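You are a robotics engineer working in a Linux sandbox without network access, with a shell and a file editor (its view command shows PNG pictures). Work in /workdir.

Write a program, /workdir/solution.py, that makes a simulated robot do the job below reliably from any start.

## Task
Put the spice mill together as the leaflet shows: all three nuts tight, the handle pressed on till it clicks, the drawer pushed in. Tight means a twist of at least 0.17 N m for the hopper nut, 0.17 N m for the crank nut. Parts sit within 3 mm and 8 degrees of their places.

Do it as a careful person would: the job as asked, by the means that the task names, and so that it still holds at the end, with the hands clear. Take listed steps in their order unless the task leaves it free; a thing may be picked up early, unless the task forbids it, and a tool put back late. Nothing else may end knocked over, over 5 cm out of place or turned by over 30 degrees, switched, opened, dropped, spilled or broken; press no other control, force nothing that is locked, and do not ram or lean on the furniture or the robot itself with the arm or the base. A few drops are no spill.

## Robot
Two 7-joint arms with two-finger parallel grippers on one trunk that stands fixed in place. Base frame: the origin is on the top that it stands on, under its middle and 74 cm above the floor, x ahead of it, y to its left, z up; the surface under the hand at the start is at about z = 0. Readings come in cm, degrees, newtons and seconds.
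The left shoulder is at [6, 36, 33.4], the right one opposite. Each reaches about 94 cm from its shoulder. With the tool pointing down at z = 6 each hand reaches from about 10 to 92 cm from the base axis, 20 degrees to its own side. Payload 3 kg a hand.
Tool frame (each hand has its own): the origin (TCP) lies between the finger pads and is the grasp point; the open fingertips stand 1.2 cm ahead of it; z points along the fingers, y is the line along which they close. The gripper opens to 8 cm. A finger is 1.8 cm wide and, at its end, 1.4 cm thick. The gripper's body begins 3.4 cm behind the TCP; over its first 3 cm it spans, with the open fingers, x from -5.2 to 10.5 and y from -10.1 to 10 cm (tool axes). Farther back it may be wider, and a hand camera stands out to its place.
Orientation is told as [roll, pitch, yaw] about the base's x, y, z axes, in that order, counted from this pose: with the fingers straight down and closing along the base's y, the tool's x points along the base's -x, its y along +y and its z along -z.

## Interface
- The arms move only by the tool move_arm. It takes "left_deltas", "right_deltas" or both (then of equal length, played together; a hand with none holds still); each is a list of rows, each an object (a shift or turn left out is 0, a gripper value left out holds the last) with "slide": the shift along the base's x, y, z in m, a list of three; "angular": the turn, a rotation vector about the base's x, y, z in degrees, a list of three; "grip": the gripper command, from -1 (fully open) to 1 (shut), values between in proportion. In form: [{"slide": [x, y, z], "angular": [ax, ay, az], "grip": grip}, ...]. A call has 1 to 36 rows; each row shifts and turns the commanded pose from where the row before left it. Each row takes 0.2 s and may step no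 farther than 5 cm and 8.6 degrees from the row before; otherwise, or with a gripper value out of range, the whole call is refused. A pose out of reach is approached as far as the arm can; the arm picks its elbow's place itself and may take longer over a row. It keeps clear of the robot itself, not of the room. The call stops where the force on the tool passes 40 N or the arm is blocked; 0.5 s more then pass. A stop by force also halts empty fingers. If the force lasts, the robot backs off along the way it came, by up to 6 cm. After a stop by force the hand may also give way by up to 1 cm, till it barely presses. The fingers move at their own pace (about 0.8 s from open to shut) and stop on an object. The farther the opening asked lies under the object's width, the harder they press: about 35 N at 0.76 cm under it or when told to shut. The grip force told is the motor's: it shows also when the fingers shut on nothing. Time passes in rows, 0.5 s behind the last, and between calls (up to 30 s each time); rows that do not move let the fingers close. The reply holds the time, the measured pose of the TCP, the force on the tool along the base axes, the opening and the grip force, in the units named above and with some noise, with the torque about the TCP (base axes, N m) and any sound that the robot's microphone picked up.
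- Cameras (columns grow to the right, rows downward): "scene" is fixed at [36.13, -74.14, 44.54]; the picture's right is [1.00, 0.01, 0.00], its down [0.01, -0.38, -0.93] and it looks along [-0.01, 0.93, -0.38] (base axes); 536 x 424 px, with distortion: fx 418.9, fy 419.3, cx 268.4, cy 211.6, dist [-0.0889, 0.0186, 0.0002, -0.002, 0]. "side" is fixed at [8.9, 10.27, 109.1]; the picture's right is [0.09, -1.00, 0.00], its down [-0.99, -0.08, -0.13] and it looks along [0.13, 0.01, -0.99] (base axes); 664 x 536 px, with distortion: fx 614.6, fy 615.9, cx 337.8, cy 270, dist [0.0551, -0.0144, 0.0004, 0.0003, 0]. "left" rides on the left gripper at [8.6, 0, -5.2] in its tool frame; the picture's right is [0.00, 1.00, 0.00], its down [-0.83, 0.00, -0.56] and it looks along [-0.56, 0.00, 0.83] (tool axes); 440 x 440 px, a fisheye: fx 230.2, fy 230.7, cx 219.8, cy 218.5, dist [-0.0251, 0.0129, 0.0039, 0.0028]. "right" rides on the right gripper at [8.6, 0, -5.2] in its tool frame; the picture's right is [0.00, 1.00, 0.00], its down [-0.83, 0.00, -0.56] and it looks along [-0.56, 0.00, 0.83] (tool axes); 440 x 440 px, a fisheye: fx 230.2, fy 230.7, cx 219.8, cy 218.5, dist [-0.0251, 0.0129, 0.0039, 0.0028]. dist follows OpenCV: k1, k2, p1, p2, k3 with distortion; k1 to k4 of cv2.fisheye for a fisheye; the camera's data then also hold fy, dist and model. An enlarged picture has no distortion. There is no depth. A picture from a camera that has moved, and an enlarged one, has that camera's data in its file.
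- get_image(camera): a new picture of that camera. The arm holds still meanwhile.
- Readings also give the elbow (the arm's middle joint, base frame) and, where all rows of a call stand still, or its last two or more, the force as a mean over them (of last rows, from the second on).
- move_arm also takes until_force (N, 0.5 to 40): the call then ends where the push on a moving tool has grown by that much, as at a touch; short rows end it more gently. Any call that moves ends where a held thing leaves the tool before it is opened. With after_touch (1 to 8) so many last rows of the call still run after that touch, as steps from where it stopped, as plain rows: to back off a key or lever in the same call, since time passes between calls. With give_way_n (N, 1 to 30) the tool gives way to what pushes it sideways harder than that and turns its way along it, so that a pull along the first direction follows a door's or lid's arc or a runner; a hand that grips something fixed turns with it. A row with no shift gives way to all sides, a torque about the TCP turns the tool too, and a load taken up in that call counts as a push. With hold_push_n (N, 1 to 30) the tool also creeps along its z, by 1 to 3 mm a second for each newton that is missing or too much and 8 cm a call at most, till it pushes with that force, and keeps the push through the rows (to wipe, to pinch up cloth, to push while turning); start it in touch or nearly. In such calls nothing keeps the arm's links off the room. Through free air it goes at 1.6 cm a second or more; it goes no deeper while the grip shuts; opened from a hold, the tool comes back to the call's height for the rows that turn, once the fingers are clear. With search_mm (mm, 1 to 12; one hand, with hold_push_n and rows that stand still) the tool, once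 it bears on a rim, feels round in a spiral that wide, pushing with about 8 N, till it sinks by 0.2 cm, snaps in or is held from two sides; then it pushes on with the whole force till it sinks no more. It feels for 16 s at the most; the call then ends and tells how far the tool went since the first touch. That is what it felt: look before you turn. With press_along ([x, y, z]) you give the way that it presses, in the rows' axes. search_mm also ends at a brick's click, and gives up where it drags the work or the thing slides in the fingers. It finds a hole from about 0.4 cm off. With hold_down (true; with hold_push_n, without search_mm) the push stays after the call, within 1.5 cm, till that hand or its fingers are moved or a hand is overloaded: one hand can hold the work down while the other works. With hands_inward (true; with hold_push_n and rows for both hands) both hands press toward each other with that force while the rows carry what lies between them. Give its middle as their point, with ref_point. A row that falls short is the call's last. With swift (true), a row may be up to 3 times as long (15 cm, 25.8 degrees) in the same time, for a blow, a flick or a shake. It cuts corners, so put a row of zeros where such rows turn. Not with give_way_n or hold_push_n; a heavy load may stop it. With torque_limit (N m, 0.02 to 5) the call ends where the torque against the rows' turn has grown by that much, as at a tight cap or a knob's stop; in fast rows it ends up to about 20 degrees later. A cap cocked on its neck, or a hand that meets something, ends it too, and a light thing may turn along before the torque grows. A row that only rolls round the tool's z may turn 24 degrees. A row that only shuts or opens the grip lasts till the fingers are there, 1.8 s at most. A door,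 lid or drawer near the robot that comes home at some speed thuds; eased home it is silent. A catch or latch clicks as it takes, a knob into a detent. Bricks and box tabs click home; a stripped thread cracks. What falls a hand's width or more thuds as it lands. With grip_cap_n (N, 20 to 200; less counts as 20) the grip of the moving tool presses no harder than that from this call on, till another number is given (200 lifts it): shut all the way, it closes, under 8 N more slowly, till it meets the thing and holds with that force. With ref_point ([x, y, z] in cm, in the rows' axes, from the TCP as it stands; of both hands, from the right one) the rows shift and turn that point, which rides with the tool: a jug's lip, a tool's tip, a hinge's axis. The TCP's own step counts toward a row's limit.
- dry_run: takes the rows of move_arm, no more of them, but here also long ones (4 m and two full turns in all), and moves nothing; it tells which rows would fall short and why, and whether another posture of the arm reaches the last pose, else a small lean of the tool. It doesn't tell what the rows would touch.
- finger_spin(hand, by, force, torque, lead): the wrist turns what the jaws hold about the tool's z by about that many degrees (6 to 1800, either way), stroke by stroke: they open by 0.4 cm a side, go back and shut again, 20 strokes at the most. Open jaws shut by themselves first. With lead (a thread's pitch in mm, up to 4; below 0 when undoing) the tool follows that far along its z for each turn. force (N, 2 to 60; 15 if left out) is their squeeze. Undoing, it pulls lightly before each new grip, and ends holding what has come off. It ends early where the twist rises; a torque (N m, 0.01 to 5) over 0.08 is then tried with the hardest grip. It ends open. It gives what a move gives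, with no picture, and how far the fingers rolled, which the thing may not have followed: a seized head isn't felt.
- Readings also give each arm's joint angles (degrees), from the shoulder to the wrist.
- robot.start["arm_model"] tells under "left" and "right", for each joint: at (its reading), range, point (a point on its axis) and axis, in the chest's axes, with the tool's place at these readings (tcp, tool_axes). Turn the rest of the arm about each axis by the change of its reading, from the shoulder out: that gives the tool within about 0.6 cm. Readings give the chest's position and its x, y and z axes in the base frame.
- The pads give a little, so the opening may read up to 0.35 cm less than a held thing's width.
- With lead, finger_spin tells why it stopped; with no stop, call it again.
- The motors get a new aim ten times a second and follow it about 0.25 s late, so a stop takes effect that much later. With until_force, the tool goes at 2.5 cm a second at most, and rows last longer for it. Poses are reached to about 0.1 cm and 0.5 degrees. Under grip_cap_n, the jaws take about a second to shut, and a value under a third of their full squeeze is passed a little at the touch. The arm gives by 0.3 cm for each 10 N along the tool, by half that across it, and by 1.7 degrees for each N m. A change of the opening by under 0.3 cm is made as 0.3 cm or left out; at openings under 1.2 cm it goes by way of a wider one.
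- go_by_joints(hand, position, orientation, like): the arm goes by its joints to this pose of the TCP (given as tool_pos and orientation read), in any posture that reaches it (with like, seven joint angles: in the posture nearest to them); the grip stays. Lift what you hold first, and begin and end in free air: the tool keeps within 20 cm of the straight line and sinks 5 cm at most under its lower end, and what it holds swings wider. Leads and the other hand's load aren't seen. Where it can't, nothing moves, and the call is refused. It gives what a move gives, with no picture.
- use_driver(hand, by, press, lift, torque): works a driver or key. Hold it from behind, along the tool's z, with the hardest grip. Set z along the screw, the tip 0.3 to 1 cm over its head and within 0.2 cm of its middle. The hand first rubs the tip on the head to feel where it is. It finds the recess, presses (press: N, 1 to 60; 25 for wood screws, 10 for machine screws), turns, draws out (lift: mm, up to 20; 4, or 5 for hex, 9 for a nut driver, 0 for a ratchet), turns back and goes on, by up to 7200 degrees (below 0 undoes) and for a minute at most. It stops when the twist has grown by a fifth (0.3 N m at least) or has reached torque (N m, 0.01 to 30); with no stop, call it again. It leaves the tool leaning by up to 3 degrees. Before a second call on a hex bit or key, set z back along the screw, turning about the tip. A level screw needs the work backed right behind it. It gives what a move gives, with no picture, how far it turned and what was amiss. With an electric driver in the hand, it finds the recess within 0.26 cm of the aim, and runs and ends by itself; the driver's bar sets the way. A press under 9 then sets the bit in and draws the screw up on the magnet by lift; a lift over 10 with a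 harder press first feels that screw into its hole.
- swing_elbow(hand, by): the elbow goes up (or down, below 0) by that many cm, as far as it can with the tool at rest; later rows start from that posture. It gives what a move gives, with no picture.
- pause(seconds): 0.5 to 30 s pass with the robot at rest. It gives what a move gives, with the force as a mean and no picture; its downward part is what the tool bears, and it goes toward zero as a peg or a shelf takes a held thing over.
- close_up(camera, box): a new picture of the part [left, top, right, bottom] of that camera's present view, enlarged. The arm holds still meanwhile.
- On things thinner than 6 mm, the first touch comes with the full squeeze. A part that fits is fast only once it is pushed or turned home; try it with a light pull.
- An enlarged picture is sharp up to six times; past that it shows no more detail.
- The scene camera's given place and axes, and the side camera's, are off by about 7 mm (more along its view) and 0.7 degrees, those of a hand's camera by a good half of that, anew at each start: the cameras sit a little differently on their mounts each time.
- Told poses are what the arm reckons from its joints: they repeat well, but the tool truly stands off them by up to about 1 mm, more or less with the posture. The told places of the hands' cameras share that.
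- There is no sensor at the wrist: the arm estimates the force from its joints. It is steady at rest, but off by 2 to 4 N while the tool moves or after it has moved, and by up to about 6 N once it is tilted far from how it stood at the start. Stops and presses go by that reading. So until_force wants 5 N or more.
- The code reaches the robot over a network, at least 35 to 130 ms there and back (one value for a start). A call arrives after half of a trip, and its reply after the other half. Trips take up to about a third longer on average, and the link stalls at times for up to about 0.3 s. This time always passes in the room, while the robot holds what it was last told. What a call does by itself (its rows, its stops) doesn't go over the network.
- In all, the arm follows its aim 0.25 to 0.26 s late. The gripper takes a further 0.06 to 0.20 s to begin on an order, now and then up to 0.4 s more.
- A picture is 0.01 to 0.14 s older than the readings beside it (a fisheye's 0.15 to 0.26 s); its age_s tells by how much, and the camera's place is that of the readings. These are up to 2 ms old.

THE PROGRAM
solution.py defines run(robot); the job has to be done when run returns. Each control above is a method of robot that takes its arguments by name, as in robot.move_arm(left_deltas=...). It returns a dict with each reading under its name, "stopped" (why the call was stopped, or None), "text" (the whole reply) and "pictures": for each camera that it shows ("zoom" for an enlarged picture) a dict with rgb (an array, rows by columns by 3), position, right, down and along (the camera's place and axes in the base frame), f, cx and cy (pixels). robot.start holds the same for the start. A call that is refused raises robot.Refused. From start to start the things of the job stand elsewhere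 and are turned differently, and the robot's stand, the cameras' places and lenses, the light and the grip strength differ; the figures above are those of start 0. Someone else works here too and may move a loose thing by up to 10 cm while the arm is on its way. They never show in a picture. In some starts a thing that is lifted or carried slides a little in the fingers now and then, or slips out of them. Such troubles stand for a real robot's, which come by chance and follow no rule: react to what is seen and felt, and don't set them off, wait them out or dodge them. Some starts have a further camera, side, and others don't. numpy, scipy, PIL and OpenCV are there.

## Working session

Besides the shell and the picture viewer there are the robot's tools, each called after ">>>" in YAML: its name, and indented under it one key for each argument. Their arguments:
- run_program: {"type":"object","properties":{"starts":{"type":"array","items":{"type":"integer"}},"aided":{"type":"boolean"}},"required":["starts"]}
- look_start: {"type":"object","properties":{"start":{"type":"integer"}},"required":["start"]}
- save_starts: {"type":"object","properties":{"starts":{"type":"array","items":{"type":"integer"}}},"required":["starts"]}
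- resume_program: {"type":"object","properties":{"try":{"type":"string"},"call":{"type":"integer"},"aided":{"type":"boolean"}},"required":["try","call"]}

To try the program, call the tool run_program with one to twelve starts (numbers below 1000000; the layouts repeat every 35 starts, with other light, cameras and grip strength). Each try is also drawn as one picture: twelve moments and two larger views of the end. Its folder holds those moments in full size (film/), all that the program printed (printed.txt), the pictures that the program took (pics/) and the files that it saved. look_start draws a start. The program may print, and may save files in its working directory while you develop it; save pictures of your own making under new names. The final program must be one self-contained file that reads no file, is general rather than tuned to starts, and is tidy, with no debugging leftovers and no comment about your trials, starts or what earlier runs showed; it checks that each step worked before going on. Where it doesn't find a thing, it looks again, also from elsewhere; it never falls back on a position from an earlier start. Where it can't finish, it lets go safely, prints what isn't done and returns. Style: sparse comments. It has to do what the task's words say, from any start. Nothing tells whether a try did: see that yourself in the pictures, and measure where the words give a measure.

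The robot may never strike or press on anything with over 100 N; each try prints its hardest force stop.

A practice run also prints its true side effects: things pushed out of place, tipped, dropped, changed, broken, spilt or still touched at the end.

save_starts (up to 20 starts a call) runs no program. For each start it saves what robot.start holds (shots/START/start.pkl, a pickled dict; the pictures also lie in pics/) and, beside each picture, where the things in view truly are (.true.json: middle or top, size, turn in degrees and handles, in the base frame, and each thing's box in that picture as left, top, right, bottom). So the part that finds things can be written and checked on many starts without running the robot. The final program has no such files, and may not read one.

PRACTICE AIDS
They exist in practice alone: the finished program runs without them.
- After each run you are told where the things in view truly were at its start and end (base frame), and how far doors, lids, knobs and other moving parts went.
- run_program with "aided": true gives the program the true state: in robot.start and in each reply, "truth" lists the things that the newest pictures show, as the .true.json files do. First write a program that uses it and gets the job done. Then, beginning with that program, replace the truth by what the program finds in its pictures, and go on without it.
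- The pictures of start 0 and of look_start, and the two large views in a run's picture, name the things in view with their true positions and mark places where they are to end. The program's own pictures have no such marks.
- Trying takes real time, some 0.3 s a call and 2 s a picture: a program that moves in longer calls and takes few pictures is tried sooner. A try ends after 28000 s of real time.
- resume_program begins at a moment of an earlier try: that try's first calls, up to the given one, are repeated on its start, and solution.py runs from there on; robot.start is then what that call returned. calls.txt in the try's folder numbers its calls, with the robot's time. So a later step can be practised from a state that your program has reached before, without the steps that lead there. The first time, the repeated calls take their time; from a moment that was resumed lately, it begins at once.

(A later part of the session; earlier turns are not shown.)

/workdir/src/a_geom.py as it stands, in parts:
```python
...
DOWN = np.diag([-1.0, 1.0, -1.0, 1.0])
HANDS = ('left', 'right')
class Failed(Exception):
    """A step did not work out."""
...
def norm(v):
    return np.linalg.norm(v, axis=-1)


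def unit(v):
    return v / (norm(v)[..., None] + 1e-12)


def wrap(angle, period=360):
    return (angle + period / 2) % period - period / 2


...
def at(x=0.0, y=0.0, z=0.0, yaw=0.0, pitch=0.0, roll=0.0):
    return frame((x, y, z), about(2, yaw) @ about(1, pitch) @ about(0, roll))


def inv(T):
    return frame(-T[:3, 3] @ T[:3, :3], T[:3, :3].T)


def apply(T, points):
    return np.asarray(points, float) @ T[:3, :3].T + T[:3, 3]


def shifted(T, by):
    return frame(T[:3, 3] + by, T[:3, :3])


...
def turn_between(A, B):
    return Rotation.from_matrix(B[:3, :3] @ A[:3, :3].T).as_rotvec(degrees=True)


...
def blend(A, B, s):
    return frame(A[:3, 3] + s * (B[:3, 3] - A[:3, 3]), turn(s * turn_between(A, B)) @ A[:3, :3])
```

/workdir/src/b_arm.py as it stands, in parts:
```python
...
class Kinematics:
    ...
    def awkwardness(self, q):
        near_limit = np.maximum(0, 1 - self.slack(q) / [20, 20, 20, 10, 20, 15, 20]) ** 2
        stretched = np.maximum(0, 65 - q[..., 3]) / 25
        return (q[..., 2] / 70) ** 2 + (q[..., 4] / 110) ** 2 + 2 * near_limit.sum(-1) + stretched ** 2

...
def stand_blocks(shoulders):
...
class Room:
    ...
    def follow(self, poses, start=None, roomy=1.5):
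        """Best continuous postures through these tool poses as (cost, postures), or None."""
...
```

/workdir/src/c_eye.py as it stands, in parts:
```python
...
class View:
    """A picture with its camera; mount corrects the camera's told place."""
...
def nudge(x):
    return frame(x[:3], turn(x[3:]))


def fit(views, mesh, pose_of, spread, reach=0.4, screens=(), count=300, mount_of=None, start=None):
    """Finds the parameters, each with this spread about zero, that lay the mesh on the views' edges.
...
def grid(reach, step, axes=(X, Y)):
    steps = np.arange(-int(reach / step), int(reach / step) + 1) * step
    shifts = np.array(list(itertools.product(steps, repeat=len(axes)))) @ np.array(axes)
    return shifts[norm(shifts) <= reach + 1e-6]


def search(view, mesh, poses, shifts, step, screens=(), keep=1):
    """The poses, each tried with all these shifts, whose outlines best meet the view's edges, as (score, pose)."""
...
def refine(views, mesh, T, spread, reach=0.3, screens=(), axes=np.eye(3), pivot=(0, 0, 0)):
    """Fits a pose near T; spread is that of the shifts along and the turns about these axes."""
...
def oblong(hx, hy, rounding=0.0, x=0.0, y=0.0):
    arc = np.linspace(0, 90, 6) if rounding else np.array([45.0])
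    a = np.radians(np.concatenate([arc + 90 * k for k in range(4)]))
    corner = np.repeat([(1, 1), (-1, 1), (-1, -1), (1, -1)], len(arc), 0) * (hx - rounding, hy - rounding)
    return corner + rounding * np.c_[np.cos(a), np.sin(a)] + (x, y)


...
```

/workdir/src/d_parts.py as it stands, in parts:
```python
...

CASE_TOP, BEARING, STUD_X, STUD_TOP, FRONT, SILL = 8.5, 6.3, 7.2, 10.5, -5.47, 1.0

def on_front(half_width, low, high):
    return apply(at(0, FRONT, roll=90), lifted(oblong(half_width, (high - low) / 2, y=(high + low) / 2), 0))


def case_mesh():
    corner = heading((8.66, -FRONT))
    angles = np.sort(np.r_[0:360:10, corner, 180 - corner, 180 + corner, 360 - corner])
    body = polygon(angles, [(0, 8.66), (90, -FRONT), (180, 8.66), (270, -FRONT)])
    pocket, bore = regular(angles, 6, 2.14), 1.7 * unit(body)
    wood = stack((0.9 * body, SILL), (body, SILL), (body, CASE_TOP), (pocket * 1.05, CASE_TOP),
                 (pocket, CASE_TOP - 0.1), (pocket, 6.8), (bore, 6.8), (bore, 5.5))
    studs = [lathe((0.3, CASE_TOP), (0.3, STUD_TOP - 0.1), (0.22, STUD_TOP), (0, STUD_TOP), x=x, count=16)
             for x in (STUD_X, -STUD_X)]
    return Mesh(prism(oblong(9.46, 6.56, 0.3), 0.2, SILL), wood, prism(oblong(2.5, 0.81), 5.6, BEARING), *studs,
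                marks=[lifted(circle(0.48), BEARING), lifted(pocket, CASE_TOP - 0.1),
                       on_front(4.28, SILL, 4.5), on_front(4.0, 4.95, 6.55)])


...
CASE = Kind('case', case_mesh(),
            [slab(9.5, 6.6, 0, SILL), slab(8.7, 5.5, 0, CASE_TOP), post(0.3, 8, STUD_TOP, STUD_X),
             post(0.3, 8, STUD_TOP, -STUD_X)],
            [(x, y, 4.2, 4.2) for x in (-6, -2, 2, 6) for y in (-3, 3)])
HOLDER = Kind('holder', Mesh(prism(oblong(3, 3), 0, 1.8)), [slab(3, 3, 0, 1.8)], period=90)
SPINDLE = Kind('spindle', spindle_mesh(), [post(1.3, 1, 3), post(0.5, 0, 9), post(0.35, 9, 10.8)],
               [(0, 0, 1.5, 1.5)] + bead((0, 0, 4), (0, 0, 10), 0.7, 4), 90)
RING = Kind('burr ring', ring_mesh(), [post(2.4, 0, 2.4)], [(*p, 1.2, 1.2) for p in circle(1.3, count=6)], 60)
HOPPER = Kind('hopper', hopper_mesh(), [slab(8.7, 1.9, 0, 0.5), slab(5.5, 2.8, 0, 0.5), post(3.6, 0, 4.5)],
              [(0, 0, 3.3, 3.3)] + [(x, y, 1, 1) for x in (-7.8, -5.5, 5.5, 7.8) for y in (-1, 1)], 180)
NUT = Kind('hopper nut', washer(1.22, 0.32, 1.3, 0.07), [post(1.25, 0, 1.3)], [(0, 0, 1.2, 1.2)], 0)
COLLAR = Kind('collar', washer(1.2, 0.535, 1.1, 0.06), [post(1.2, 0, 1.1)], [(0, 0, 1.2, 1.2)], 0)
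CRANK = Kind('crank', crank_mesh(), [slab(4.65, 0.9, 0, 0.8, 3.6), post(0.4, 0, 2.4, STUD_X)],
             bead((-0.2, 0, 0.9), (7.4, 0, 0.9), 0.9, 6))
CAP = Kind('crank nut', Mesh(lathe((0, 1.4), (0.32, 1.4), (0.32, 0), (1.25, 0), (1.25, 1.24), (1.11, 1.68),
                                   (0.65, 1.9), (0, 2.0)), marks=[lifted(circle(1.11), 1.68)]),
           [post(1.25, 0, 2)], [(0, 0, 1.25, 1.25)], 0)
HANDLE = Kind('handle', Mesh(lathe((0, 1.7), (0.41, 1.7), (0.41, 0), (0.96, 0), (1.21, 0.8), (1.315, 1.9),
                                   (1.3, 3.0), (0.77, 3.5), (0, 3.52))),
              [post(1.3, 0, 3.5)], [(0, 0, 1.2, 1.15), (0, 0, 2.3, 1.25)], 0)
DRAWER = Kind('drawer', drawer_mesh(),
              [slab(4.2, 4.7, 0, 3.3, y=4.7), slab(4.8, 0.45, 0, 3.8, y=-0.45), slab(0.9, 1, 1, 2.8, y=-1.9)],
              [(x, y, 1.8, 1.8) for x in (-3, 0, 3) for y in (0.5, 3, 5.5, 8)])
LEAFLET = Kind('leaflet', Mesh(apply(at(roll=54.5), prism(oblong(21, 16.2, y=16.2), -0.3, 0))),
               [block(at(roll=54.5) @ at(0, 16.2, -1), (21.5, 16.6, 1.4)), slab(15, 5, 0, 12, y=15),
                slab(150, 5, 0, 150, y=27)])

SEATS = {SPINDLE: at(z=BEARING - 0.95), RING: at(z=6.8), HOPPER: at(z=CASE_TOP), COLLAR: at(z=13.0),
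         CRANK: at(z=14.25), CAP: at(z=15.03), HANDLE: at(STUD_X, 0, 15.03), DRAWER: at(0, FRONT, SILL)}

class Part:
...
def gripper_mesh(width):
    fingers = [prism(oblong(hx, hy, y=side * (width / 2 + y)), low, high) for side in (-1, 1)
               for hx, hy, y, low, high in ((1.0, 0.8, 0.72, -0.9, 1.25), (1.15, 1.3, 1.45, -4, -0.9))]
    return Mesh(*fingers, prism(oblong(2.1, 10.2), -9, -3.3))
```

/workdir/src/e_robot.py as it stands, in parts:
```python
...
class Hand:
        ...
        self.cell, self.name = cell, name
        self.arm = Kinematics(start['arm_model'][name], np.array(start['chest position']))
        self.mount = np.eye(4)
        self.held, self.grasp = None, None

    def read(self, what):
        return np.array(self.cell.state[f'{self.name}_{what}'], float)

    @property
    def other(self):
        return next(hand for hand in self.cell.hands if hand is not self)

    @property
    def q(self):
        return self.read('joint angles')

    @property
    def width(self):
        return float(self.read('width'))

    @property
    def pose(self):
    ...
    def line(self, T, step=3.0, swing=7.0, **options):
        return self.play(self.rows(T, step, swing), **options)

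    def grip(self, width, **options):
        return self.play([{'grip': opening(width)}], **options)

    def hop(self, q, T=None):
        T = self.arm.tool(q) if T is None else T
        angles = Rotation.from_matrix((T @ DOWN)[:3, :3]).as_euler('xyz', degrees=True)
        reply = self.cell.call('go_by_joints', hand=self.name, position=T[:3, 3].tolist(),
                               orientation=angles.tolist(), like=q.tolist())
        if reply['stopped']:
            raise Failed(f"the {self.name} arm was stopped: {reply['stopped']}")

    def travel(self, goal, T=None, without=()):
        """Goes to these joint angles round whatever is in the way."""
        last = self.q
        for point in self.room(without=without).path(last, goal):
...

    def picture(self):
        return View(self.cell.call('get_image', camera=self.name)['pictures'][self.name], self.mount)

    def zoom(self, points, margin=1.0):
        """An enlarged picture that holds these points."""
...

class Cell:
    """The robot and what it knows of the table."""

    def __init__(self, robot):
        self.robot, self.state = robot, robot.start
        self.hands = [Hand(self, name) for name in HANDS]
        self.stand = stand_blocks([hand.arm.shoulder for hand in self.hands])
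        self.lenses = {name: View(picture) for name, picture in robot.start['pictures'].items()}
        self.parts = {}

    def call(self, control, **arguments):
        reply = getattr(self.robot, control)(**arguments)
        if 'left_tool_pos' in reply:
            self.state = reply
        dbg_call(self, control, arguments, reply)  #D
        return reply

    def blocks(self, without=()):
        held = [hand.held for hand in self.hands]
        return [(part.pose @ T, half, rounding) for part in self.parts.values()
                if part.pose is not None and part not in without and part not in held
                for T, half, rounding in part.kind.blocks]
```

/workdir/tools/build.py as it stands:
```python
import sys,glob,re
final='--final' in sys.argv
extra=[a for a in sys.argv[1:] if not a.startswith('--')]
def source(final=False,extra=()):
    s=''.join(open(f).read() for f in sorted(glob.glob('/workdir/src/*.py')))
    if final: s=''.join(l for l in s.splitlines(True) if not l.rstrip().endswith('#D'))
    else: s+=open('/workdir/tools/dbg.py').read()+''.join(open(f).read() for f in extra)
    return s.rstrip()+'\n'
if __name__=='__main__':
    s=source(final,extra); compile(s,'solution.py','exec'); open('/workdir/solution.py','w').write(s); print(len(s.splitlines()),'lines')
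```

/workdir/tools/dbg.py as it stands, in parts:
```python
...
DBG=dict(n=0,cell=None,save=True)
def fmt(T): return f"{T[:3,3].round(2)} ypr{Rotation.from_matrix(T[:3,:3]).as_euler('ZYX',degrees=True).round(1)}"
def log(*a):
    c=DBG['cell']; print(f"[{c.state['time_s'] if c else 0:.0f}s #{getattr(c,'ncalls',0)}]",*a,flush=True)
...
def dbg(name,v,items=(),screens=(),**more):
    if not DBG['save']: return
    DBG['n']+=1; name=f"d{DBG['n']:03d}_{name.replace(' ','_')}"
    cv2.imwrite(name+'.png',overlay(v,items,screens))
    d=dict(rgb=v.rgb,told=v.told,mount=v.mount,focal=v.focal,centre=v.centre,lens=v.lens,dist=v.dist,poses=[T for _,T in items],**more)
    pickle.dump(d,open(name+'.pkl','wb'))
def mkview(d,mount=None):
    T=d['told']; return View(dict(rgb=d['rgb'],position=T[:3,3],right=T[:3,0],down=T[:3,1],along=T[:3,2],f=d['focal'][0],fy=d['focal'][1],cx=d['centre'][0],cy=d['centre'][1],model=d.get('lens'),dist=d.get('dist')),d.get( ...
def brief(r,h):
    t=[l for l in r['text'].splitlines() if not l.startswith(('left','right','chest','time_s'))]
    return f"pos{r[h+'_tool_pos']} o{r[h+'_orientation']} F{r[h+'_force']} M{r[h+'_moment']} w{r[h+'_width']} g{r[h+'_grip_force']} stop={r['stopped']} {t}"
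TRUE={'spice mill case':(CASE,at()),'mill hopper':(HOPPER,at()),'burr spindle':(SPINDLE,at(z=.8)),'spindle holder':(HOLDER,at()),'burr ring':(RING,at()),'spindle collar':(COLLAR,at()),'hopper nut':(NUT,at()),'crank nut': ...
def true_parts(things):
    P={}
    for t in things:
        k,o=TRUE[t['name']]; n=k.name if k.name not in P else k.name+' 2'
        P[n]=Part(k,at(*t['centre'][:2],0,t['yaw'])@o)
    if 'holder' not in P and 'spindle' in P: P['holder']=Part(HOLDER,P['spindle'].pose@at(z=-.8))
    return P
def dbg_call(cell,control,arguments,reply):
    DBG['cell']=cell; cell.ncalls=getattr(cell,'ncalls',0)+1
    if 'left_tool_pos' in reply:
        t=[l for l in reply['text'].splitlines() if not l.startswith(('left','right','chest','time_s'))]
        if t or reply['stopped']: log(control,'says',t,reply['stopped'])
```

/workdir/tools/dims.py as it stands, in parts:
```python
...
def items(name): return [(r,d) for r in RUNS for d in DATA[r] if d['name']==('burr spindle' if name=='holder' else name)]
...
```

View /workdir/v/m.png

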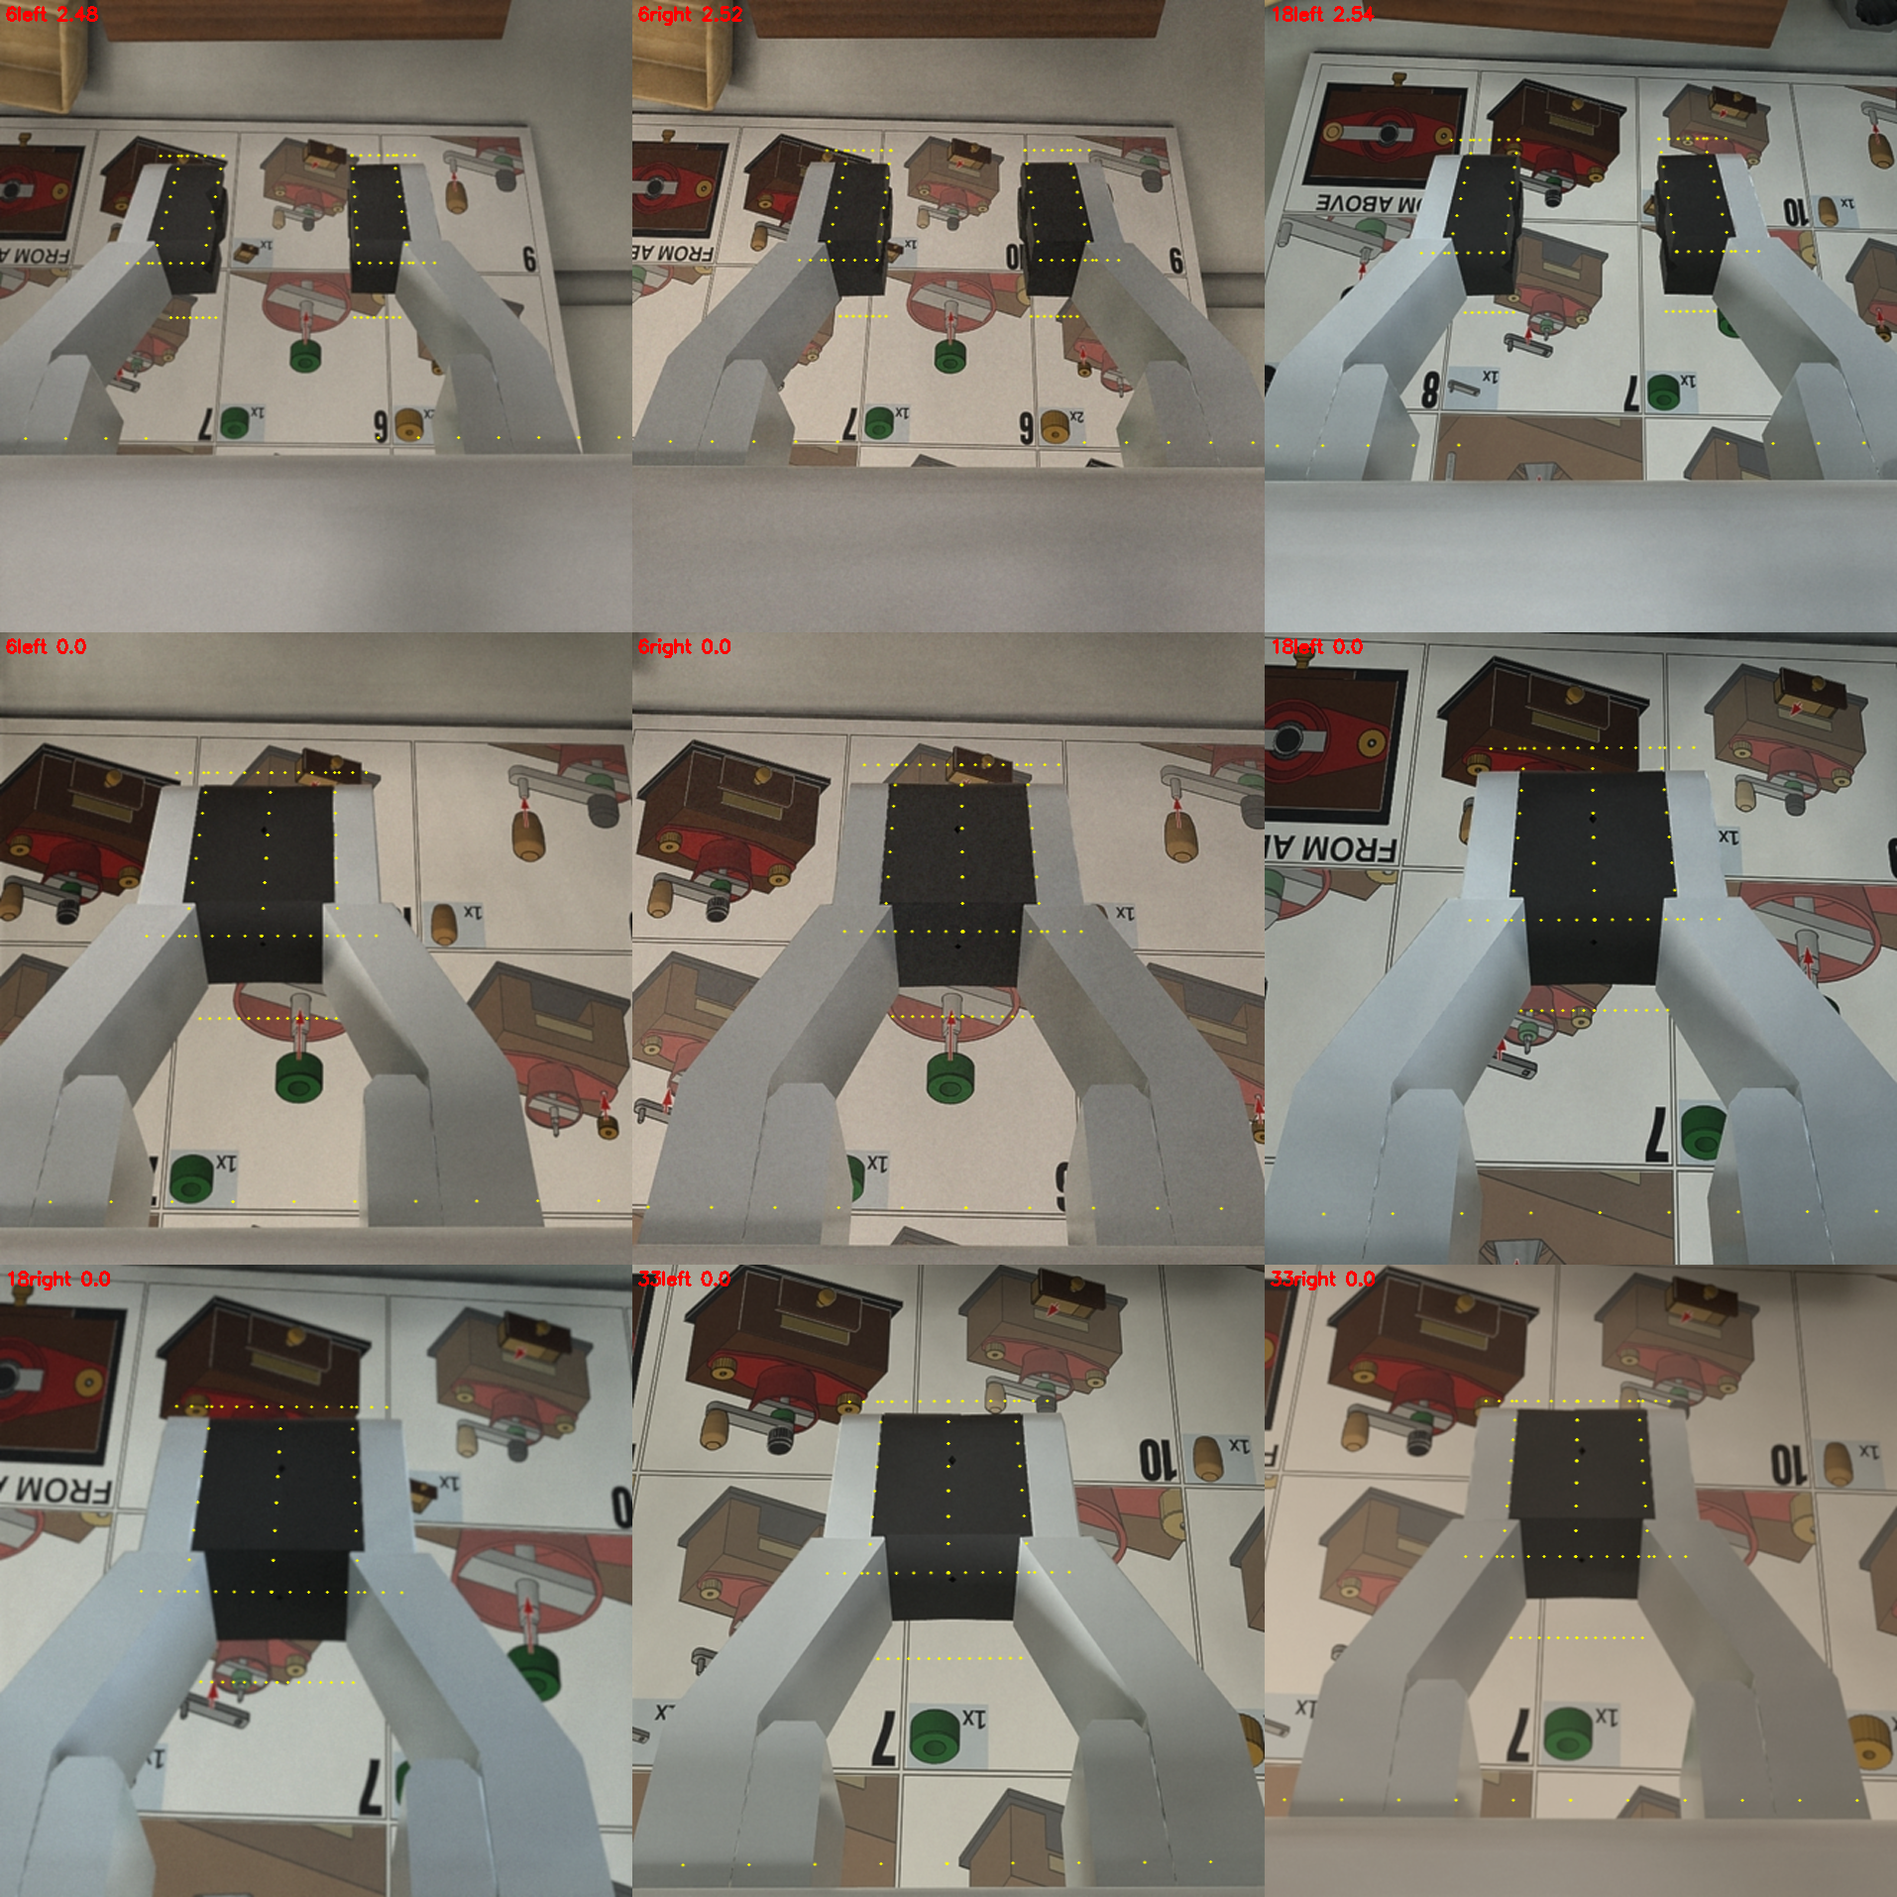

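```bash
cd /workdir; python3 - <<'E'
import re
p='src/d_parts.py'; s=open(p).read()
s=s.replace("8.5, 6.3, 7.2, 10.5, -5.47, 1.0","8.6, 6.42, 7.2, 10.5, -5.49, 1.0").replace("8.66","8.65").replace("2.14)","2.15)")
s=s.replace("(pocket, 6.8), (bore, 6.8)","(pocket, 6.9), (bore, 6.9)").replace("pocket * 1.05","pocket * 1.043").replace("oblong(9.46, 6.56, 0.3), 0.2, SILL","oblong(9.49, 6.6, 0.3), 0.2, 0.8")
s=s.replace("on_front(4.28, SILL, 4.5)","on_front(4.28, SILL, 4.55)")
s=s.replace("""SEATS = {SPINDLE: at(z=BEARING - 0.95), RING: at(z=6.8), HOPPER: at(z=CASE_TOP), COLLAR: at(z=13.0),
         CRANK: at(z=14.25), CAP: at(z=15.03), HANDLE: at(STUD_X, 0, 15.03), DRAWER: at(0, FRONT, SILL)}""",
"""SEATS = {SPINDLE: at(z=BEARING - 0.95), RING: at(z=6.9), HOPPER: at(z=CASE_TOP), COLLAR: at(z=13.1),
         CRANK: at(z=14.37), CAP: at(z=15.15), HANDLE: at(STUD_X, 0, 15.15), DRAWER: at(0, FRONT, SILL)}""")
s=s.replace("((1.0, 0.8, 0.72, -0.9, 1.25), (1.15, 1.3, 1.45, -4, -0.9))","((1.0, 0.72, 0.66, -0.7, 1.25), (1.15, 0.8, 1.5, -1.8, -0.6), (1.2, 1.0, 1.9, -4, -1.7))")
open(p,'w').write(s)
p='src/e_robot.py'; s=open(p).read()
s=s[:s.index("class Cell:")]
s=s.replace('''    def grip(self, width, **options):''','''    def settle(self, T):
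        """Goes to T and takes up what friction in the joints leaves over."""
        self.line(T, 2.0)
        for _ in range(4):
            now = self.pose
            if norm(T[:3, 3] - now[:3, 3]) < 0.05 and norm(turn_between(now, T)) < 0.4:
                break
            self.line(blend(now, T, 0.6))

    def grip(self, width, **options):''')
s=s.replace('''        reply = self.cell.call('go_by_joints', hand=self.name, position=T[:3, 3].tolist(),
                               orientation=angles.tolist(), like=q.tolist())
''','''        try:
            reply = self.cell.call('go_by_joints', hand=self.name, position=T[:3, 3].tolist(),
                                   orientation=angles.tolist(), like=q.tolist())
        except self.cell.robot.Refused as why:
            log('REFUSED', self.name, why, self.q, q.round(1), self.other.q)  #D
            for share in np.linspace(self.q, q, 5)[1:]:
                reply = self.line(self.arm.tool(share))
''')
s=s.replace('''    def picture(self):''','''    @property
    def screens(self):
        screens = [(gripper_mesh(self.width), self.pose)]
        return screens + [(self.held.kind.mesh, self.pose @ self.grasp)] if self.held else screens

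    def picture(self):''')
s+='''class Cell:
    """The robot and what it knows of the table."""

    def __init__(self, robot):
        self.robot, self.state = robot, robot.start
        self.hands = [Hand(self, name) for name in HANDS]
        self.stand = stand_blocks([hand.arm.shoulder for hand in self.hands])
        self.lenses = {name: View(picture) for name, picture in robot.start['pictures'].items()}
        self.parts = {}
        for hand in self.hands:
            T = at(36, 48 * np.sign(hand.arm.shoulder[1]), 42) @ DOWN
            postures = hand.arm.postures(T)
            hand.home = postures[(hand.arm.awkwardness(postures) + norm(postures - hand.q) / 300).argmin()]

    def call(self, control, **arguments):
        reply = getattr(self.robot, control)(**arguments)
        if 'left_tool_pos' in reply:
            self.state = reply
        dbg_call(self, control, arguments, reply)  #D
        return reply

    def blocks(self, without=()):
        held = [hand.held for hand in self.hands]
        return [(part.pose @ T, half, rounding) for part in self.parts.values()
                if part.pose is not None and part not in without and part not in held
                for T, half, rounding in part.kind.blocks]
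'''
open(p,'w').write(s)
E
cat > src/f_work.py <<'E'


# ---------------------------------------------------------------- looking

def back(T, by):
    return T @ at(z=-by)


def park(hand):
    if np.abs(hand.q - hand.home).max() > 15:
        hand.travel(hand.home)


def screens_for(hand, part):
    others = [p for p in hand.cell.parts.values() if p not in (part, hand.held) and p.pose is not None
              and p.kind is not LEAFLET and norm(p.middle - part.middle) < p.kind.radius + part.kind.radius + 3]
    return hand.screens + [(p.kind.mesh, p.pose) for p in others]


def move_part(cell, part, pose):
    part.pose = pose
    if part.kind is CASE:
        for other in cell.parts.values():
            if other.seat is not None:
                other.pose = pose @ other.seat


def sight(hand, part, reach=0.8):
    """Measures a part that stands near where it is thought to be; tells how well it fits."""
    kind, screens = part.kind, screens_for(hand, part)
    view = hand.zoom(part.points, reach + 0.3)
    swing = min(np.degrees(reach / kind.radius), 15) if kind.period or abs(part.pose[2, 2]) < 0.5 else 0
    centre = at(*part.middle)
    poses = [centre @ at(yaw=a) @ inv(centre) @ part.pose for a in np.unique(np.linspace(-swing, swing, 5))]
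    found = search(view, kind.mesh, poses, grid(reach, reach / 6), reach / 6, screens)
    if not found:
        return 0.0
    score, pose = refine([view], kind.mesh, found[0][1], (0.3, 0.3, 0.05, 0, 0, swing), 0.2, screens, pivot=kind.middle)
    log('sight', kind.name, round(score, 2), round(found[0][0], 2), fmt(pose), 'moved', fmt(inv(part.pose) @ pose))  #D
    dbg('sight ' + kind.name, view, [(kind.mesh, pose)], screens, kind=kind.name, tool=hand.pose, w=hand.width)  #D
    move_part(hand.cell, part, pose)
    return score


def inspect(hand):
    """Measures how the held part sits in the fingers."""
    part, tool = hand.held, hand.pose
    T, screens = tool @ hand.grasp, hand.screens[:1]
    view = hand.zoom(apply(T, part.kind.mesh.points), 0.6)
    pivot = inv(hand.grasp)[:3, 3]
    score, part.pose = refine([view], part.kind.mesh, T, (0.2, 0.1, 0.2, 1, 2, 2), 0.25, screens, tool[:3, :3], pivot)
    log('inspect', part.kind.name, round(score, 2), 'change', fmt(inv(tool) @ part.pose @ inv(hand.grasp)))  #D
    dbg('held ' + part.kind.name, view, [(part.kind.mesh, part.pose)], screens, kind=part.kind.name, tool=tool, w=hand.width)  #D
    hand.grasp = inv(tool) @ part.pose
    return score


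def calibrate(hand):
    """Finds the camera's true place on the hand from views of the case."""
    cell, case = hand.cell, hand.cell.parts['case']
    park(hand.other)
    room, views = hand.room(), []
    plans = [(T, room.follow([T])) for T in (at(*case.pose[:2, 3] + (x, 0), 24) @ DOWN for x in (0, -4, 4))]
    T, (_, (q,)) = min((plan for plan in plans if plan[1]), key=lambda plan: plan[1][0])
    hand.travel(q, T)
    first = hand.q
    for last in sorted((-160, -45, 70), key=lambda a: abs(a - first[6])):
        hand.travel(np.r_[hand.q[:6], last])
        views.append(hand.zoom(case.points, 2))
    hand.line(shifted(hand.pose, -9 * unit((hand.arm.shoulder - T[:3, 3]) * (0, 1, 0))))
    views.append(hand.zoom(case.points, 2))
    x = None
    for reach in (1.2, 0.3):
        x, score = fit(views, CASE.mesh, lambda x, _: case.pose @ at(x[6], x[7], 0, x[8]), [0.5] * 8 + [2], reach,
                       mount_of=lambda x: nudge(x[:6]), start=x)
    hand.mount = nudge(x[:6])
    move_part(cell, case, case.pose @ at(x[6], x[7], 0, x[8]))
    log('calibrated', hand.name, x.round(3), round(score, 2))  #D


# ---------------------------------------------------------------- picking and placing

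def grasp_at(x=0.0, y=0.0, z=0.0, yaws=range(0, 360, 20), pitch=0.0):
    return [at(x, y, z, yaw, pitch) @ DOWN for yaw in yaws]


def turned(seat, period):
    return [seat @ at(yaw=a) for a in range(0, 360, period or 20)]


def choose(cell, part, grasps, opened, seats, moves):
    """The hand, grasp and seat that suit best; moves(tool) gives the tool's poses at the seat."""
    case, best = cell.parts['case'].pose, None
    for hand in cell.hands:
        taking = hand.room(opened, (part,), other_q=hand.other.home)
        known = {}
        for G in grasps:
            T = part.pose @ G
            pick = taking.follow([back(T, 7), shifted(T, 0.3 * Z), shifted(T, 6 * Z)])
            for seat in seats if pick else ():
                key = tuple((seat @ G).round(2).ravel())
                if key not in known:
                    known[key] = taking.follow(moves(case @ seat @ G))
                if known[key]:
                    cost = pick[0] + known[key][0] + norm(pick[1][-1] - known[key][1][0]) / 250
                    if best is None or cost < best[0]:
                        best = cost, hand, G, seat, pick[1][0], known[key][1][0]
    if best is None:
        raise Failed(f'no way to bring the {part.kind.name} to its place')
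    log('chose', part.kind.name, best[1].name, round(best[0], 2), best[4].round(), best[5].round())  #D
    return best[1:]


def take(hand, part, G, opened, q):
    park(hand.other)
    hand.grip(opened)
    hand.travel(q, back(part.pose @ G, 7))
    sight(hand, part)
    T = part.pose @ G
    hand.line(back(T, 2))
    hand.settle(T)
    hand.grip(0)
    log('gripped', brief(hand.cell.state, hand.name))  #D
    hand.held, hand.grasp = part, inv(hand.pose) @ part.pose
    hand.grasp[1, 3] = inv(G)[1, 3]
    hand.line(shifted(hand.pose, 6 * Z), 1.5)
    inspect(hand)


def seat_pose(hand, seat):
    return hand.cell.parts['case'].pose @ seat @ inv(hand.grasp)


def let_go(hand, width, seat):
    part, hand.held = hand.held, None
    hand.grip(width)
    part.seat, part.pose = seat, hand.cell.parts['case'].pose @ seat
E
cat >> tools/dbg.py <<'E'
    if 'truth' in reply: DBG['truth']=reply['truth']['things'] if isinstance(reply['truth'],dict) else reply['truth']
def tlog(c,*names):
    """true places in the case frame (aided runs)"""
    c.call('get_image',camera='scene'); th=DBG.get('truth',[])
    cs=[t for t in th if t['name']=='spice mill case']
    for t in th:
        if any(n in t['name'] for n in names):
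            rel=apply(inv(at(*cs[0]['centre'][:2],0,cs[0]['yaw'])),t['centre']).round(2) if cs else None
            log('  TRUE',t['name'],t['centre'],'rel',rel,'yaw',t['yaw'],wrap(t['yaw']-cs[0]['yaw']) if cs else None,'tilt',t['tilt'],t['foot_top_z'],{k:v for k,v in t.items() if k not in('name','centre','size','yaw','tilt','foot_top_z','box')})
KINDS={k.name:k for k in (CASE,HOLDER,SPINDLE,RING,HOPPER,NUT,COLLAR,CRANK,CAP,HANDLE,DRAWER,LEAFLET)}
def checkpoint(c,name):
    c.call('pause',seconds=.5)
    st=c.robot.start
    d=dict(model=c.model,lenses={n:dict(rgb=np.zeros((2,2,3),np.uint8),size=v.size,told=v.told,focal=v.focal,centre=v.centre,lens=v.lens,dist=v.dist) for n,v in c.lenses.items()},
           parts={n:(p.kind.name,p.pose,p.seat) for n,p in c.parts.items()},ncalls=c.ncalls,
           hands=[(h.mount,h.home,next((n for n,p in c.parts.items() if p is h.held),None),h.grasp) for h in c.hands])
    pickle.dump(d,open(f'ck_{name}.pkl','wb')); log('CHECKPOINT',name)
def make_cell(robot):
    if RESUME is None:
        c=Cell(robot); c.model={k:robot.start[k] for k in('arm_model','chest position')}; return c
    import base64; d=pickle.loads(base64.b64decode(RESUME))
    robot.start.update(d['model']); robot.start['pictures']={}
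    c=Cell(robot); c.model=d['model']; c.ncalls=d['ncalls']
    for n,l in d['lenses'].items(): c.lenses[n]=mkview(l); c.lenses[n].size=l['size']
    for n,(k,pose,seat) in d['parts'].items(): c.parts[n]=Part(KINDS[k],pose); c.parts[n].seat=seat
    for h,(h.mount,h.home,held,h.grasp) in zip(c.hands,d['hands']): h.held=c.parts.get(held)
    return c
RESUME=None
E
python3 - <<'E'
p='/workdir/tools/build.py'; s=open(p).read()
s=s.replace("extra=[a for a in sys.argv[1:] if not a.startswith('--')]","extra=[a for a in sys.argv[1:] if a.endswith('.py')]\nck=[a for a in sys.argv[1:] if a.endswith('.pkl')]")
s=s.replace("s=source(final,extra); compile","s=source(final,extra)\n    if ck:\n        import base64,pickle; b=open(ck[0],'rb').read(); s=s.replace('RESUME=None','RESUME='+repr(base64.b64encode(b))); print('resume at call',pickle.loads(b)['ncalls'])\n    compile")
open(p,'w').write(s)
E
cat > tools/x_1.py <<'E'
def B(h,tag=''): log(tag,brief(h.cell.state,h.name))
def snap(h,tag,pts,m=3,items=()):
    v=h.zoom(pts,m); dbg(tag,v,items,tool=h.pose,w=h.width)
def drop_in(c,part,grasps,opened,high,near,short=0.0,seats=None,force=8):
    seats=seats or turned(SEATS[part.kind],part.kind.period)
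    t=time.time()
    h,G,seat,q1,q2=choose(c,part,grasps,opened,seats,lambda T:[shifted(T,high*Z),shifted(T,(short+.4)*Z)])
    log('plan took',round(time.time()-t,1))
    take(h,part,G,opened,q1)
    h.travel(q2,shifted(seat_pose(h,seat),high*Z))
    sight(h,c.parts['case']); inspect(h)
    h.settle(shifted(seat_pose(h,seat),near*Z))
    sight(h,c.parts['case'],.4); inspect(h)
    h.settle(shifted(seat_pose(h,seat),near*Z)); B(h,'aligned')
    h.line(shifted(seat_pose(h,seat),short*Z),.15,until_force=force); B(h,'lowered')
    log('left to go',(h.pose[:3,3]-seat_pose(h,seat)[:3,3]).round(2))
    inspect(h)
    return h,seat
def spindle_look(h,c):
    sp=c.parts['spindle']; v=h.zoom(apply(sp.pose,[(0,0,3),(0,0,10.8)]),1.5); sc=screens_for(h,sp)
    s,T=refine([v],SPINDLE.mesh,sp.pose,(.02,.02,.1,3,3,10),.5,sc,pivot=(0,0,.6)); dbg('lean',v,[(SPINDLE.mesh,T)],sc,tool=h.pose)
    log('spindle',round(s,2),fmt(inv(c.parts['case'].pose)@T),'tip',apply(inv(c.parts['case'].pose)@T,(0,0,10.8)).round(2))
def run(robot):
    c=make_cell(robot)
    th=robot.start['truth']; th=th['things'] if isinstance(th,dict) else th
    c.parts=P=true_parts(th); log(list(P))
    for h in c.hands: park(h)
    for h in c.hands[::-1]: calibrate(h)
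    checkpoint(c,'cal')
    h,seat=drop_in(c,P['spindle'],grasp_at(z=8),3,5,1.5,-.1)
    let_go(h,2.5,seat); h.line(back(h.pose,7)); spindle_look(h,c); tlog(c,'spindle','case')
    checkpoint(c,'spindle')
    h,seat=drop_in(c,P['burr ring'],grasp_at(z=2.0,yaws=range(30,390,60),pitch=45),5.6,10.5,2.3,1.2)
    let_go(h,5.2,seat); h.line(shifted(back(h.pose,5),4*Z)); spindle_look(h,c); sight(h,P['burr ring']); tlog(c,'burr','case')
    checkpoint(c,'ring')
    h,seat=drop_in(c,P['hopper'],grasp_at(z=4.65,yaws=(0,180)),2.5,9,3.7,-.1)
    let_go(h,2.4,seat); h.line(back(h.pose,7)); spindle_look(h,c); sight(h,P['hopper']); tlog(c,'burr','case','mill hopper')
    checkpoint(c,'hopper')
E
python3 tools/build.py tools/x_1.py
```

```text
1114 lines
```

>>> run_program:
  starts: [6,18]
  aided: true

```text
start 6: the program ran to its end; ended at 137 s after 125 calls; force stops 0; side effects: none; picture: runs/009_start6/film.png
truly, at the start (base frame, cm): spice mill case middle [35.0, -3.4, 5.3], turned -90.0 degrees; burr spindle middle [38.1, 17.9, 6.2], turned -108.0 degrees; burr ring middle [41.9, 27.3, 1.2], turned -146.0 degrees; mill hopper middle [12.3, 14.4, 2.3], turned 140.0 degrees; spindle collar middle [17.2, -4.1, 0.6], turned -48.0 degrees; mill crank middle [20.2, -47.5, 1.2], turned 169.0 degrees; mill drawer middle [45.0, -23.7, 1.9], turned -15.0 degrees; hopper nut middle [22.9, -39.4, 0.7], turned -38.0 degrees; hopper nut middle [5.0, -21.3, 0.7], turned -102.0 degrees; crank nut middle [34.1, -33.7, 1.0], turned 87.0 degrees; crank handle middle [18.1, -17.3, 1.3], turned 1.0 degrees; mill leaflet middle [64.0, -8.9, 13.3], turned -92.0 degrees; spindle holder middle [38.1, 17.9, 0.9], turned -108.0 degrees
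truly, at the end (base frame, cm): spice mill case middle [35.0, -3.4, 5.3], turned -90.0 degrees; burr spindle middle [35.0, -3.4, 10.8], turned -88.0 degrees; burr ring middle [35.0, -3.4, 8.2], turned 150.0 degrees; mill hopper middle [35.0, -3.5, 10.9], turned 90.0 degrees; spindle collar middle [17.2, -4.1, 0.6], turned -48.0 degrees; mill crank middle [20.2, -47.5, 1.2], turned 169.0 degrees; mill drawer middle [45.0, -23.7, 1.9], turned -15.0 degrees; hopper nut middle [22.9, -39.4, 0.7], turned -38.0 degrees; hopper nut middle [5.0, -21.3, 0.7], turned -102.0 degrees; crank nut middle [34.1, -33.7, 1.0], turned 87.0 degrees; crank handle middle [18.1, -17.3, 1.3], turned 1.0 degrees; spindle holder middle [38.2, 17.8, 0.9], turned -109.0 degrees; mill leaflet middle [64.0, -8.9, 13.3], turned -92.0 degrees
ge [-0.05 -0.02  0.04] ypr[-1.  -0.7 -0.7]
[96s #86] spindle 0.52 [-0.02 -0.01  5.43] ypr[ 1.4 -0.2 -0. ] tip [-0.05 -0.01 16.23]
[96s #87] sight burr ring 0.74 0.79 [35.09 -3.45  6.91] ypr[150.2   0.    0. ] moved [-0.03 -0.08 -0.05] ypr[ 0.1 -0.   0. ]
[96s #88]   TRUE spice mill case [35.0, -3.4, 5.3] rel [0.  0.  5.3] yaw -90.0 0.0 tilt 0 [0.0, 10.5] {}
[96s #88]   TRUE burr spindle [35.0, -3.4, 10.8] rel [ 0.   0.  10.8] yaw -88.0 2.0 tilt 0 [5.4, 16.2] {}
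[96s #88]   TRUE burr ring [35.0, -3.4, 8.2] rel [0.  0.  8.2] yaw 150.0 -120.0 tilt 0 [7.0, 9.4] {}
[98s #89] CHECKPOINT ring
[98s #89] chose hopper right 1.68 [ 88.  15.  -5. 136.   3.  29. -59.] [ 53. -10.  -5. 147.  -1.  42. -41.]
[98s #89] plan took 0.0
[109s #95] sight hopper 0.85 0.75 [12.35 14.41 -0.01] ypr[139.8   0.    0. ] moved [-0.03 -0.04 -0.01] ypr[-0.2  0.   0. ]
[113s #99] gripped pos[12.33, 14.4, 4.63] o[0.0, 0.0, 139.7] F[-1.7, 1.5, 1.0] M[-0.13, -0.07, 0.01] w1.77 g44.1 stop=None []
[114s #101] inspect hopper 0.78 change [-0.1   0.02  0.03] ypr[-0.1  0.4 -0.2]
[117s #104] sight case 0.78 0.69 [35.09 -3.53  0.02] ypr[-89.8   0.    0. ] moved [ 0.03  0.06 -0.03] ypr[ 0.1  0.  -0. ]
[117s #105] inspect hopper 0.76 change [ 0.01 -0.1  -0.01] ypr[-0.1 -0.2  0.1]
[122s #111] sight case 0.79 0.75 [35.06 -3.47 -0.01] ypr[-89.9   0.    0. ] moved [-0.06 -0.02 -0.04] ypr[-0.1 -0.  -0. ]
[122s #112] inspect hopper 0.75 change [-0.    0.02  0.  ] ypr[ 0.3  0.4 -0.1]
[127s #117] aligned pos[35.01, -3.57, 16.96] o[0.1, -0.8, 90.0] F[-1.2, 1.6, -1.2] M[-0.23, -0.11, 0.07] w1.8 g44.2 stop=None []
[132s #118] lowered pos[35.03, -3.5, 13.24] o[-0.2, -0.1, 90.5] F[-0.8, -0.4, 4.5] M[-0.25, 0.12, 0.1] w1.8 g44.2 stop=None []
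[132s #118] left to go [ 0.02  0.05 -0.01]
[132s #119] inspect hopper 0.67 change [ 0.01  0.01 -0.  ] ypr[-0.1  0.2  0.1]
[135s #122] spindle 0.32 [ 0.01 -0.    5.43] ypr[ 0.9 -0.5 -0.3] tip [-0.09  0.06 16.23]
[135s #123] sight hopper 0.82 0.64 [35.09 -3.48  8.62] ypr[90.6  0.  -0. ] moved [-0.02 -0.03  0.03] ypr[ 0.5  0.  -0. ]
[135s #124]   TRUE spice mill case [35.0, -3.4, 5.3] rel [0.  0.  5.3] yaw -90.0 0.0 tilt 0 [0.0, 10.5] {}
[135s #124]   TRUE burr spindle [35.0, -3.4, 10.8] rel [ 0.   0.  10.8] yaw -88.0 2.0 tilt 0 [5.4, 16.2] {}
[135s #124]   TRUE burr ring [35.0, -3.4, 8.2] rel [0.  0.  8.2] yaw 150.0 -120.0 tilt 0 [7.0, 9.4] {}
[135s #124]   TRUE mill hopper [35.0, -3.5, 10.9] rel [ 0.1  0.  10.9] yaw 90.0 -180.0 tilt 0 [8.6, 13.1] {}
[137s #125] CHECKPOINT hopper

start 18: the program ran to its end; ended at 133 s after 124 calls; force stops 0; side effects: none; picture: runs/009_start18/film.png
truly, at the start (base frame, cm): spice mill case middle [39.4, -2.6, 5.3], turned -96.0 degrees; burr spindle middle [36.2, 16.2, 6.2], turned -88.0 degrees; burr ring middle [47.6, 14.1, 1.2], turned 113.0 degrees; mill hopper middle [19.0, 20.9, 2.3], turned 60.0 degrees; spindle collar middle [44.1, 26.8, 0.6], turned 174.0 degrees; mill crank middle [28.8, -35.9, 1.2], turned 15.0 degrees; mill drawer middle [43.9, -23.3, 1.9], turned 21.0 degrees; hopper nut middle [32.8, -19.4, 0.7], turned 101.0 degrees; hopper nut middle [22.7, -27.3, 0.7], turned 83.0 degrees; crank nut middle [18.0, -42.0, 1.0], turned 37.0 degrees; crank handle middle [24.0, -21.3, 1.3], turned 124.0 degrees; mill leaflet middle [63.5, 0.1, 13.3], turned -93.0 degrees; spindle holder middle [36.2, 16.2, 0.9], turned -88.0 degrees
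truly, at the end (base frame, cm): spice mill case middle [39.4, -2.6, 5.3], turned -96.0 degrees; burr spindle middle [39.4, -2.6, 10.8], turned -98.0 degrees; burr ring middle [39.5, -2.6, 8.2], turned 24.0 degrees; mill hopper middle [19.0, 20.9, 2.3], turned 60.0 degrees; spindle collar middle [44.1, 26.8, 0.6], turned 174.0 degrees; mill crank middle [28.8, -35.9, 1.2], turned 15.0 degrees; mill drawer middle [43.9, -23.3, 1.9], turned 21.0 degrees; hopper nut middle [32.8, -19.4, 0.7], turned 101.0 degrees; hopper nut middle [22.7, -27.3, 0.7], turned 83.0 degrees; crank nut middle [18.0, -42.0, 1.0], turned 37.0 degrees; crank handle middle [24.0, -21.3, 1.3], turned 124.0 degrees; mill leaflet middle [63.5, 0.1, 13.3], turned -93.0 degrees; spindle holder middle [36.1, 16.2, 0.9], turned -88.0 degrees
 0.58 change [-0.01 -0.02 -0.04] ypr[-0.1  0.1  0.3]
[96s #84] spindle 0.59 [ 0.01 -0.    5.55] ypr[-1.2 -0.3 -0.2] tip [-0.04  0.04 16.35]
[96s #85] sight burr ring 0.73 0.78 [39.48 -2.52  6.9 ] ypr[23.9  0.   0. ] moved [ 0.05 -0.04 -0.  ] ypr[ 0.2 -0.  -0. ]
[96s #86]   TRUE spice mill case [39.4, -2.6, 5.3] rel [0.  0.  5.3] yaw -96.0 0.0 tilt 0 [0.0, 10.5] {}
[96s #86]   TRUE burr spindle [39.4, -2.6, 10.8] rel [ 0.   0.  10.8] yaw -98.0 -2.0 tilt 0 [5.4, 16.2] {}
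[96s #86]   TRUE burr ring [39.5, -2.6, 8.2] rel [-0.01  0.1   8.2 ] yaw 24.0 120.0 tilt 0 [7.0, 9.4] {}
[98s #87] CHECKPOINT ring
[98s #87] chose hopper right 2.99 [ 73.  24.   4. 120.  -3.  36.  19.] [114. -10. -69. 140. -13.  44. -29.]
[98s #87] plan took 0.0
[102s #91] sight hopper 0.81 0.73 [18.93 20.93  0.  ] ypr[59.8  0.   0. ] moved [-0.01  0.08  0.  ] ypr[-0.2  0.   0. ]
[108s #98] gripped pos[18.98, 20.88, 10.92] o[0.0, 0.0, 59.9] F[-0.1, -0.6, 1.6] M[0.12, -0.15, -0.07] w0.0 g26.8 stop=None []
[110s #100] inspect hopper 0.14 change [-0.07  0.   -0.08] ypr[-0.9 -0.8  0.7]
[114s #103] sight case 0.74 0.62 [39.37 -2.62 -0.  ] ypr[-96.   0.  -0.] moved [ 0.11 -0.03 -0.01] ypr[ 0.2  0.  -0. ]
[114s #104] inspect hopper 0.12 change [ 0.13  0.01 -0.04] ypr[-0.1 -0.5  0. ]
[119s #110] sight case 0.74 0.71 [39.48 -2.66 -0.01] ypr[-96.   0.  -0.] moved [ 0.03  0.11 -0.01] ypr[0. 0. 0.]
[119s #111] inspect hopper 0.15 change [-0.09  0.    0.08] ypr[-0.2  0.9 -0.2]
[123s #116] aligned pos[39.42, -2.68, 23.23] o[0.3, 0.7, 83.1] F[0.0, -1.1, 1.5] M[0.14, -0.09, -0.13] w0.0 g27.3 stop=None []
[129s #117] lowered pos[39.46, -2.65, 19.27] o[0.5, 0.5, 82.9] F[1.1, -2.8, 1.5] M[0.42, 0.03, -0.06] w0.0 g27.2 stop=None []
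[129s #117] left to go [-0.03  0.05 -0.19]
[129s #118] inspect hopper 0.17 change [-0.02 -0.04 -0.13] ypr[ 1.1 -0.1  0.4]
[131s #121] spindle 0.42 [0.   0.01 5.47] ypr[-1.5 -0.5  0.9] tip [-0.09 -0.16 16.27]
[131s #122] sight hopper 0.14 0.23 [39.9  -1.95  8.59] ypr[81.1 -0.   0. ] moved [ 0.75 -0.35  0.01] ypr[-2.9 -0.  -0. ]
[131s #123]   TRUE spice mill case [39.4, -2.6, 5.3] rel [0.  0.  5.3] yaw -96.0 0.0 tilt 0 [0.0, 10.5] {}
[131s #123]   TRUE burr spindle [39.4, -2.6, 10.8] rel [ 0.   0.  10.8] yaw -98.0 -2.0 tilt 0 [5.4, 16.2] {}
[131s #123]   TRUE burr ring [39.5, -2.6, 8.2] rel [-0.01  0.1   8.2 ] yaw 24.0 120.0 tilt 0 [7.0, 9.4] {}
[131s #123]   TRUE mill hopper [19.0, 20.9, 2.3] rel [-21.24 -22.74   2.3 ] yaw 60.0 156.0 tilt 0 [0.0, 4.5] {}
[133s #124] CHECKPOINT hopper
```

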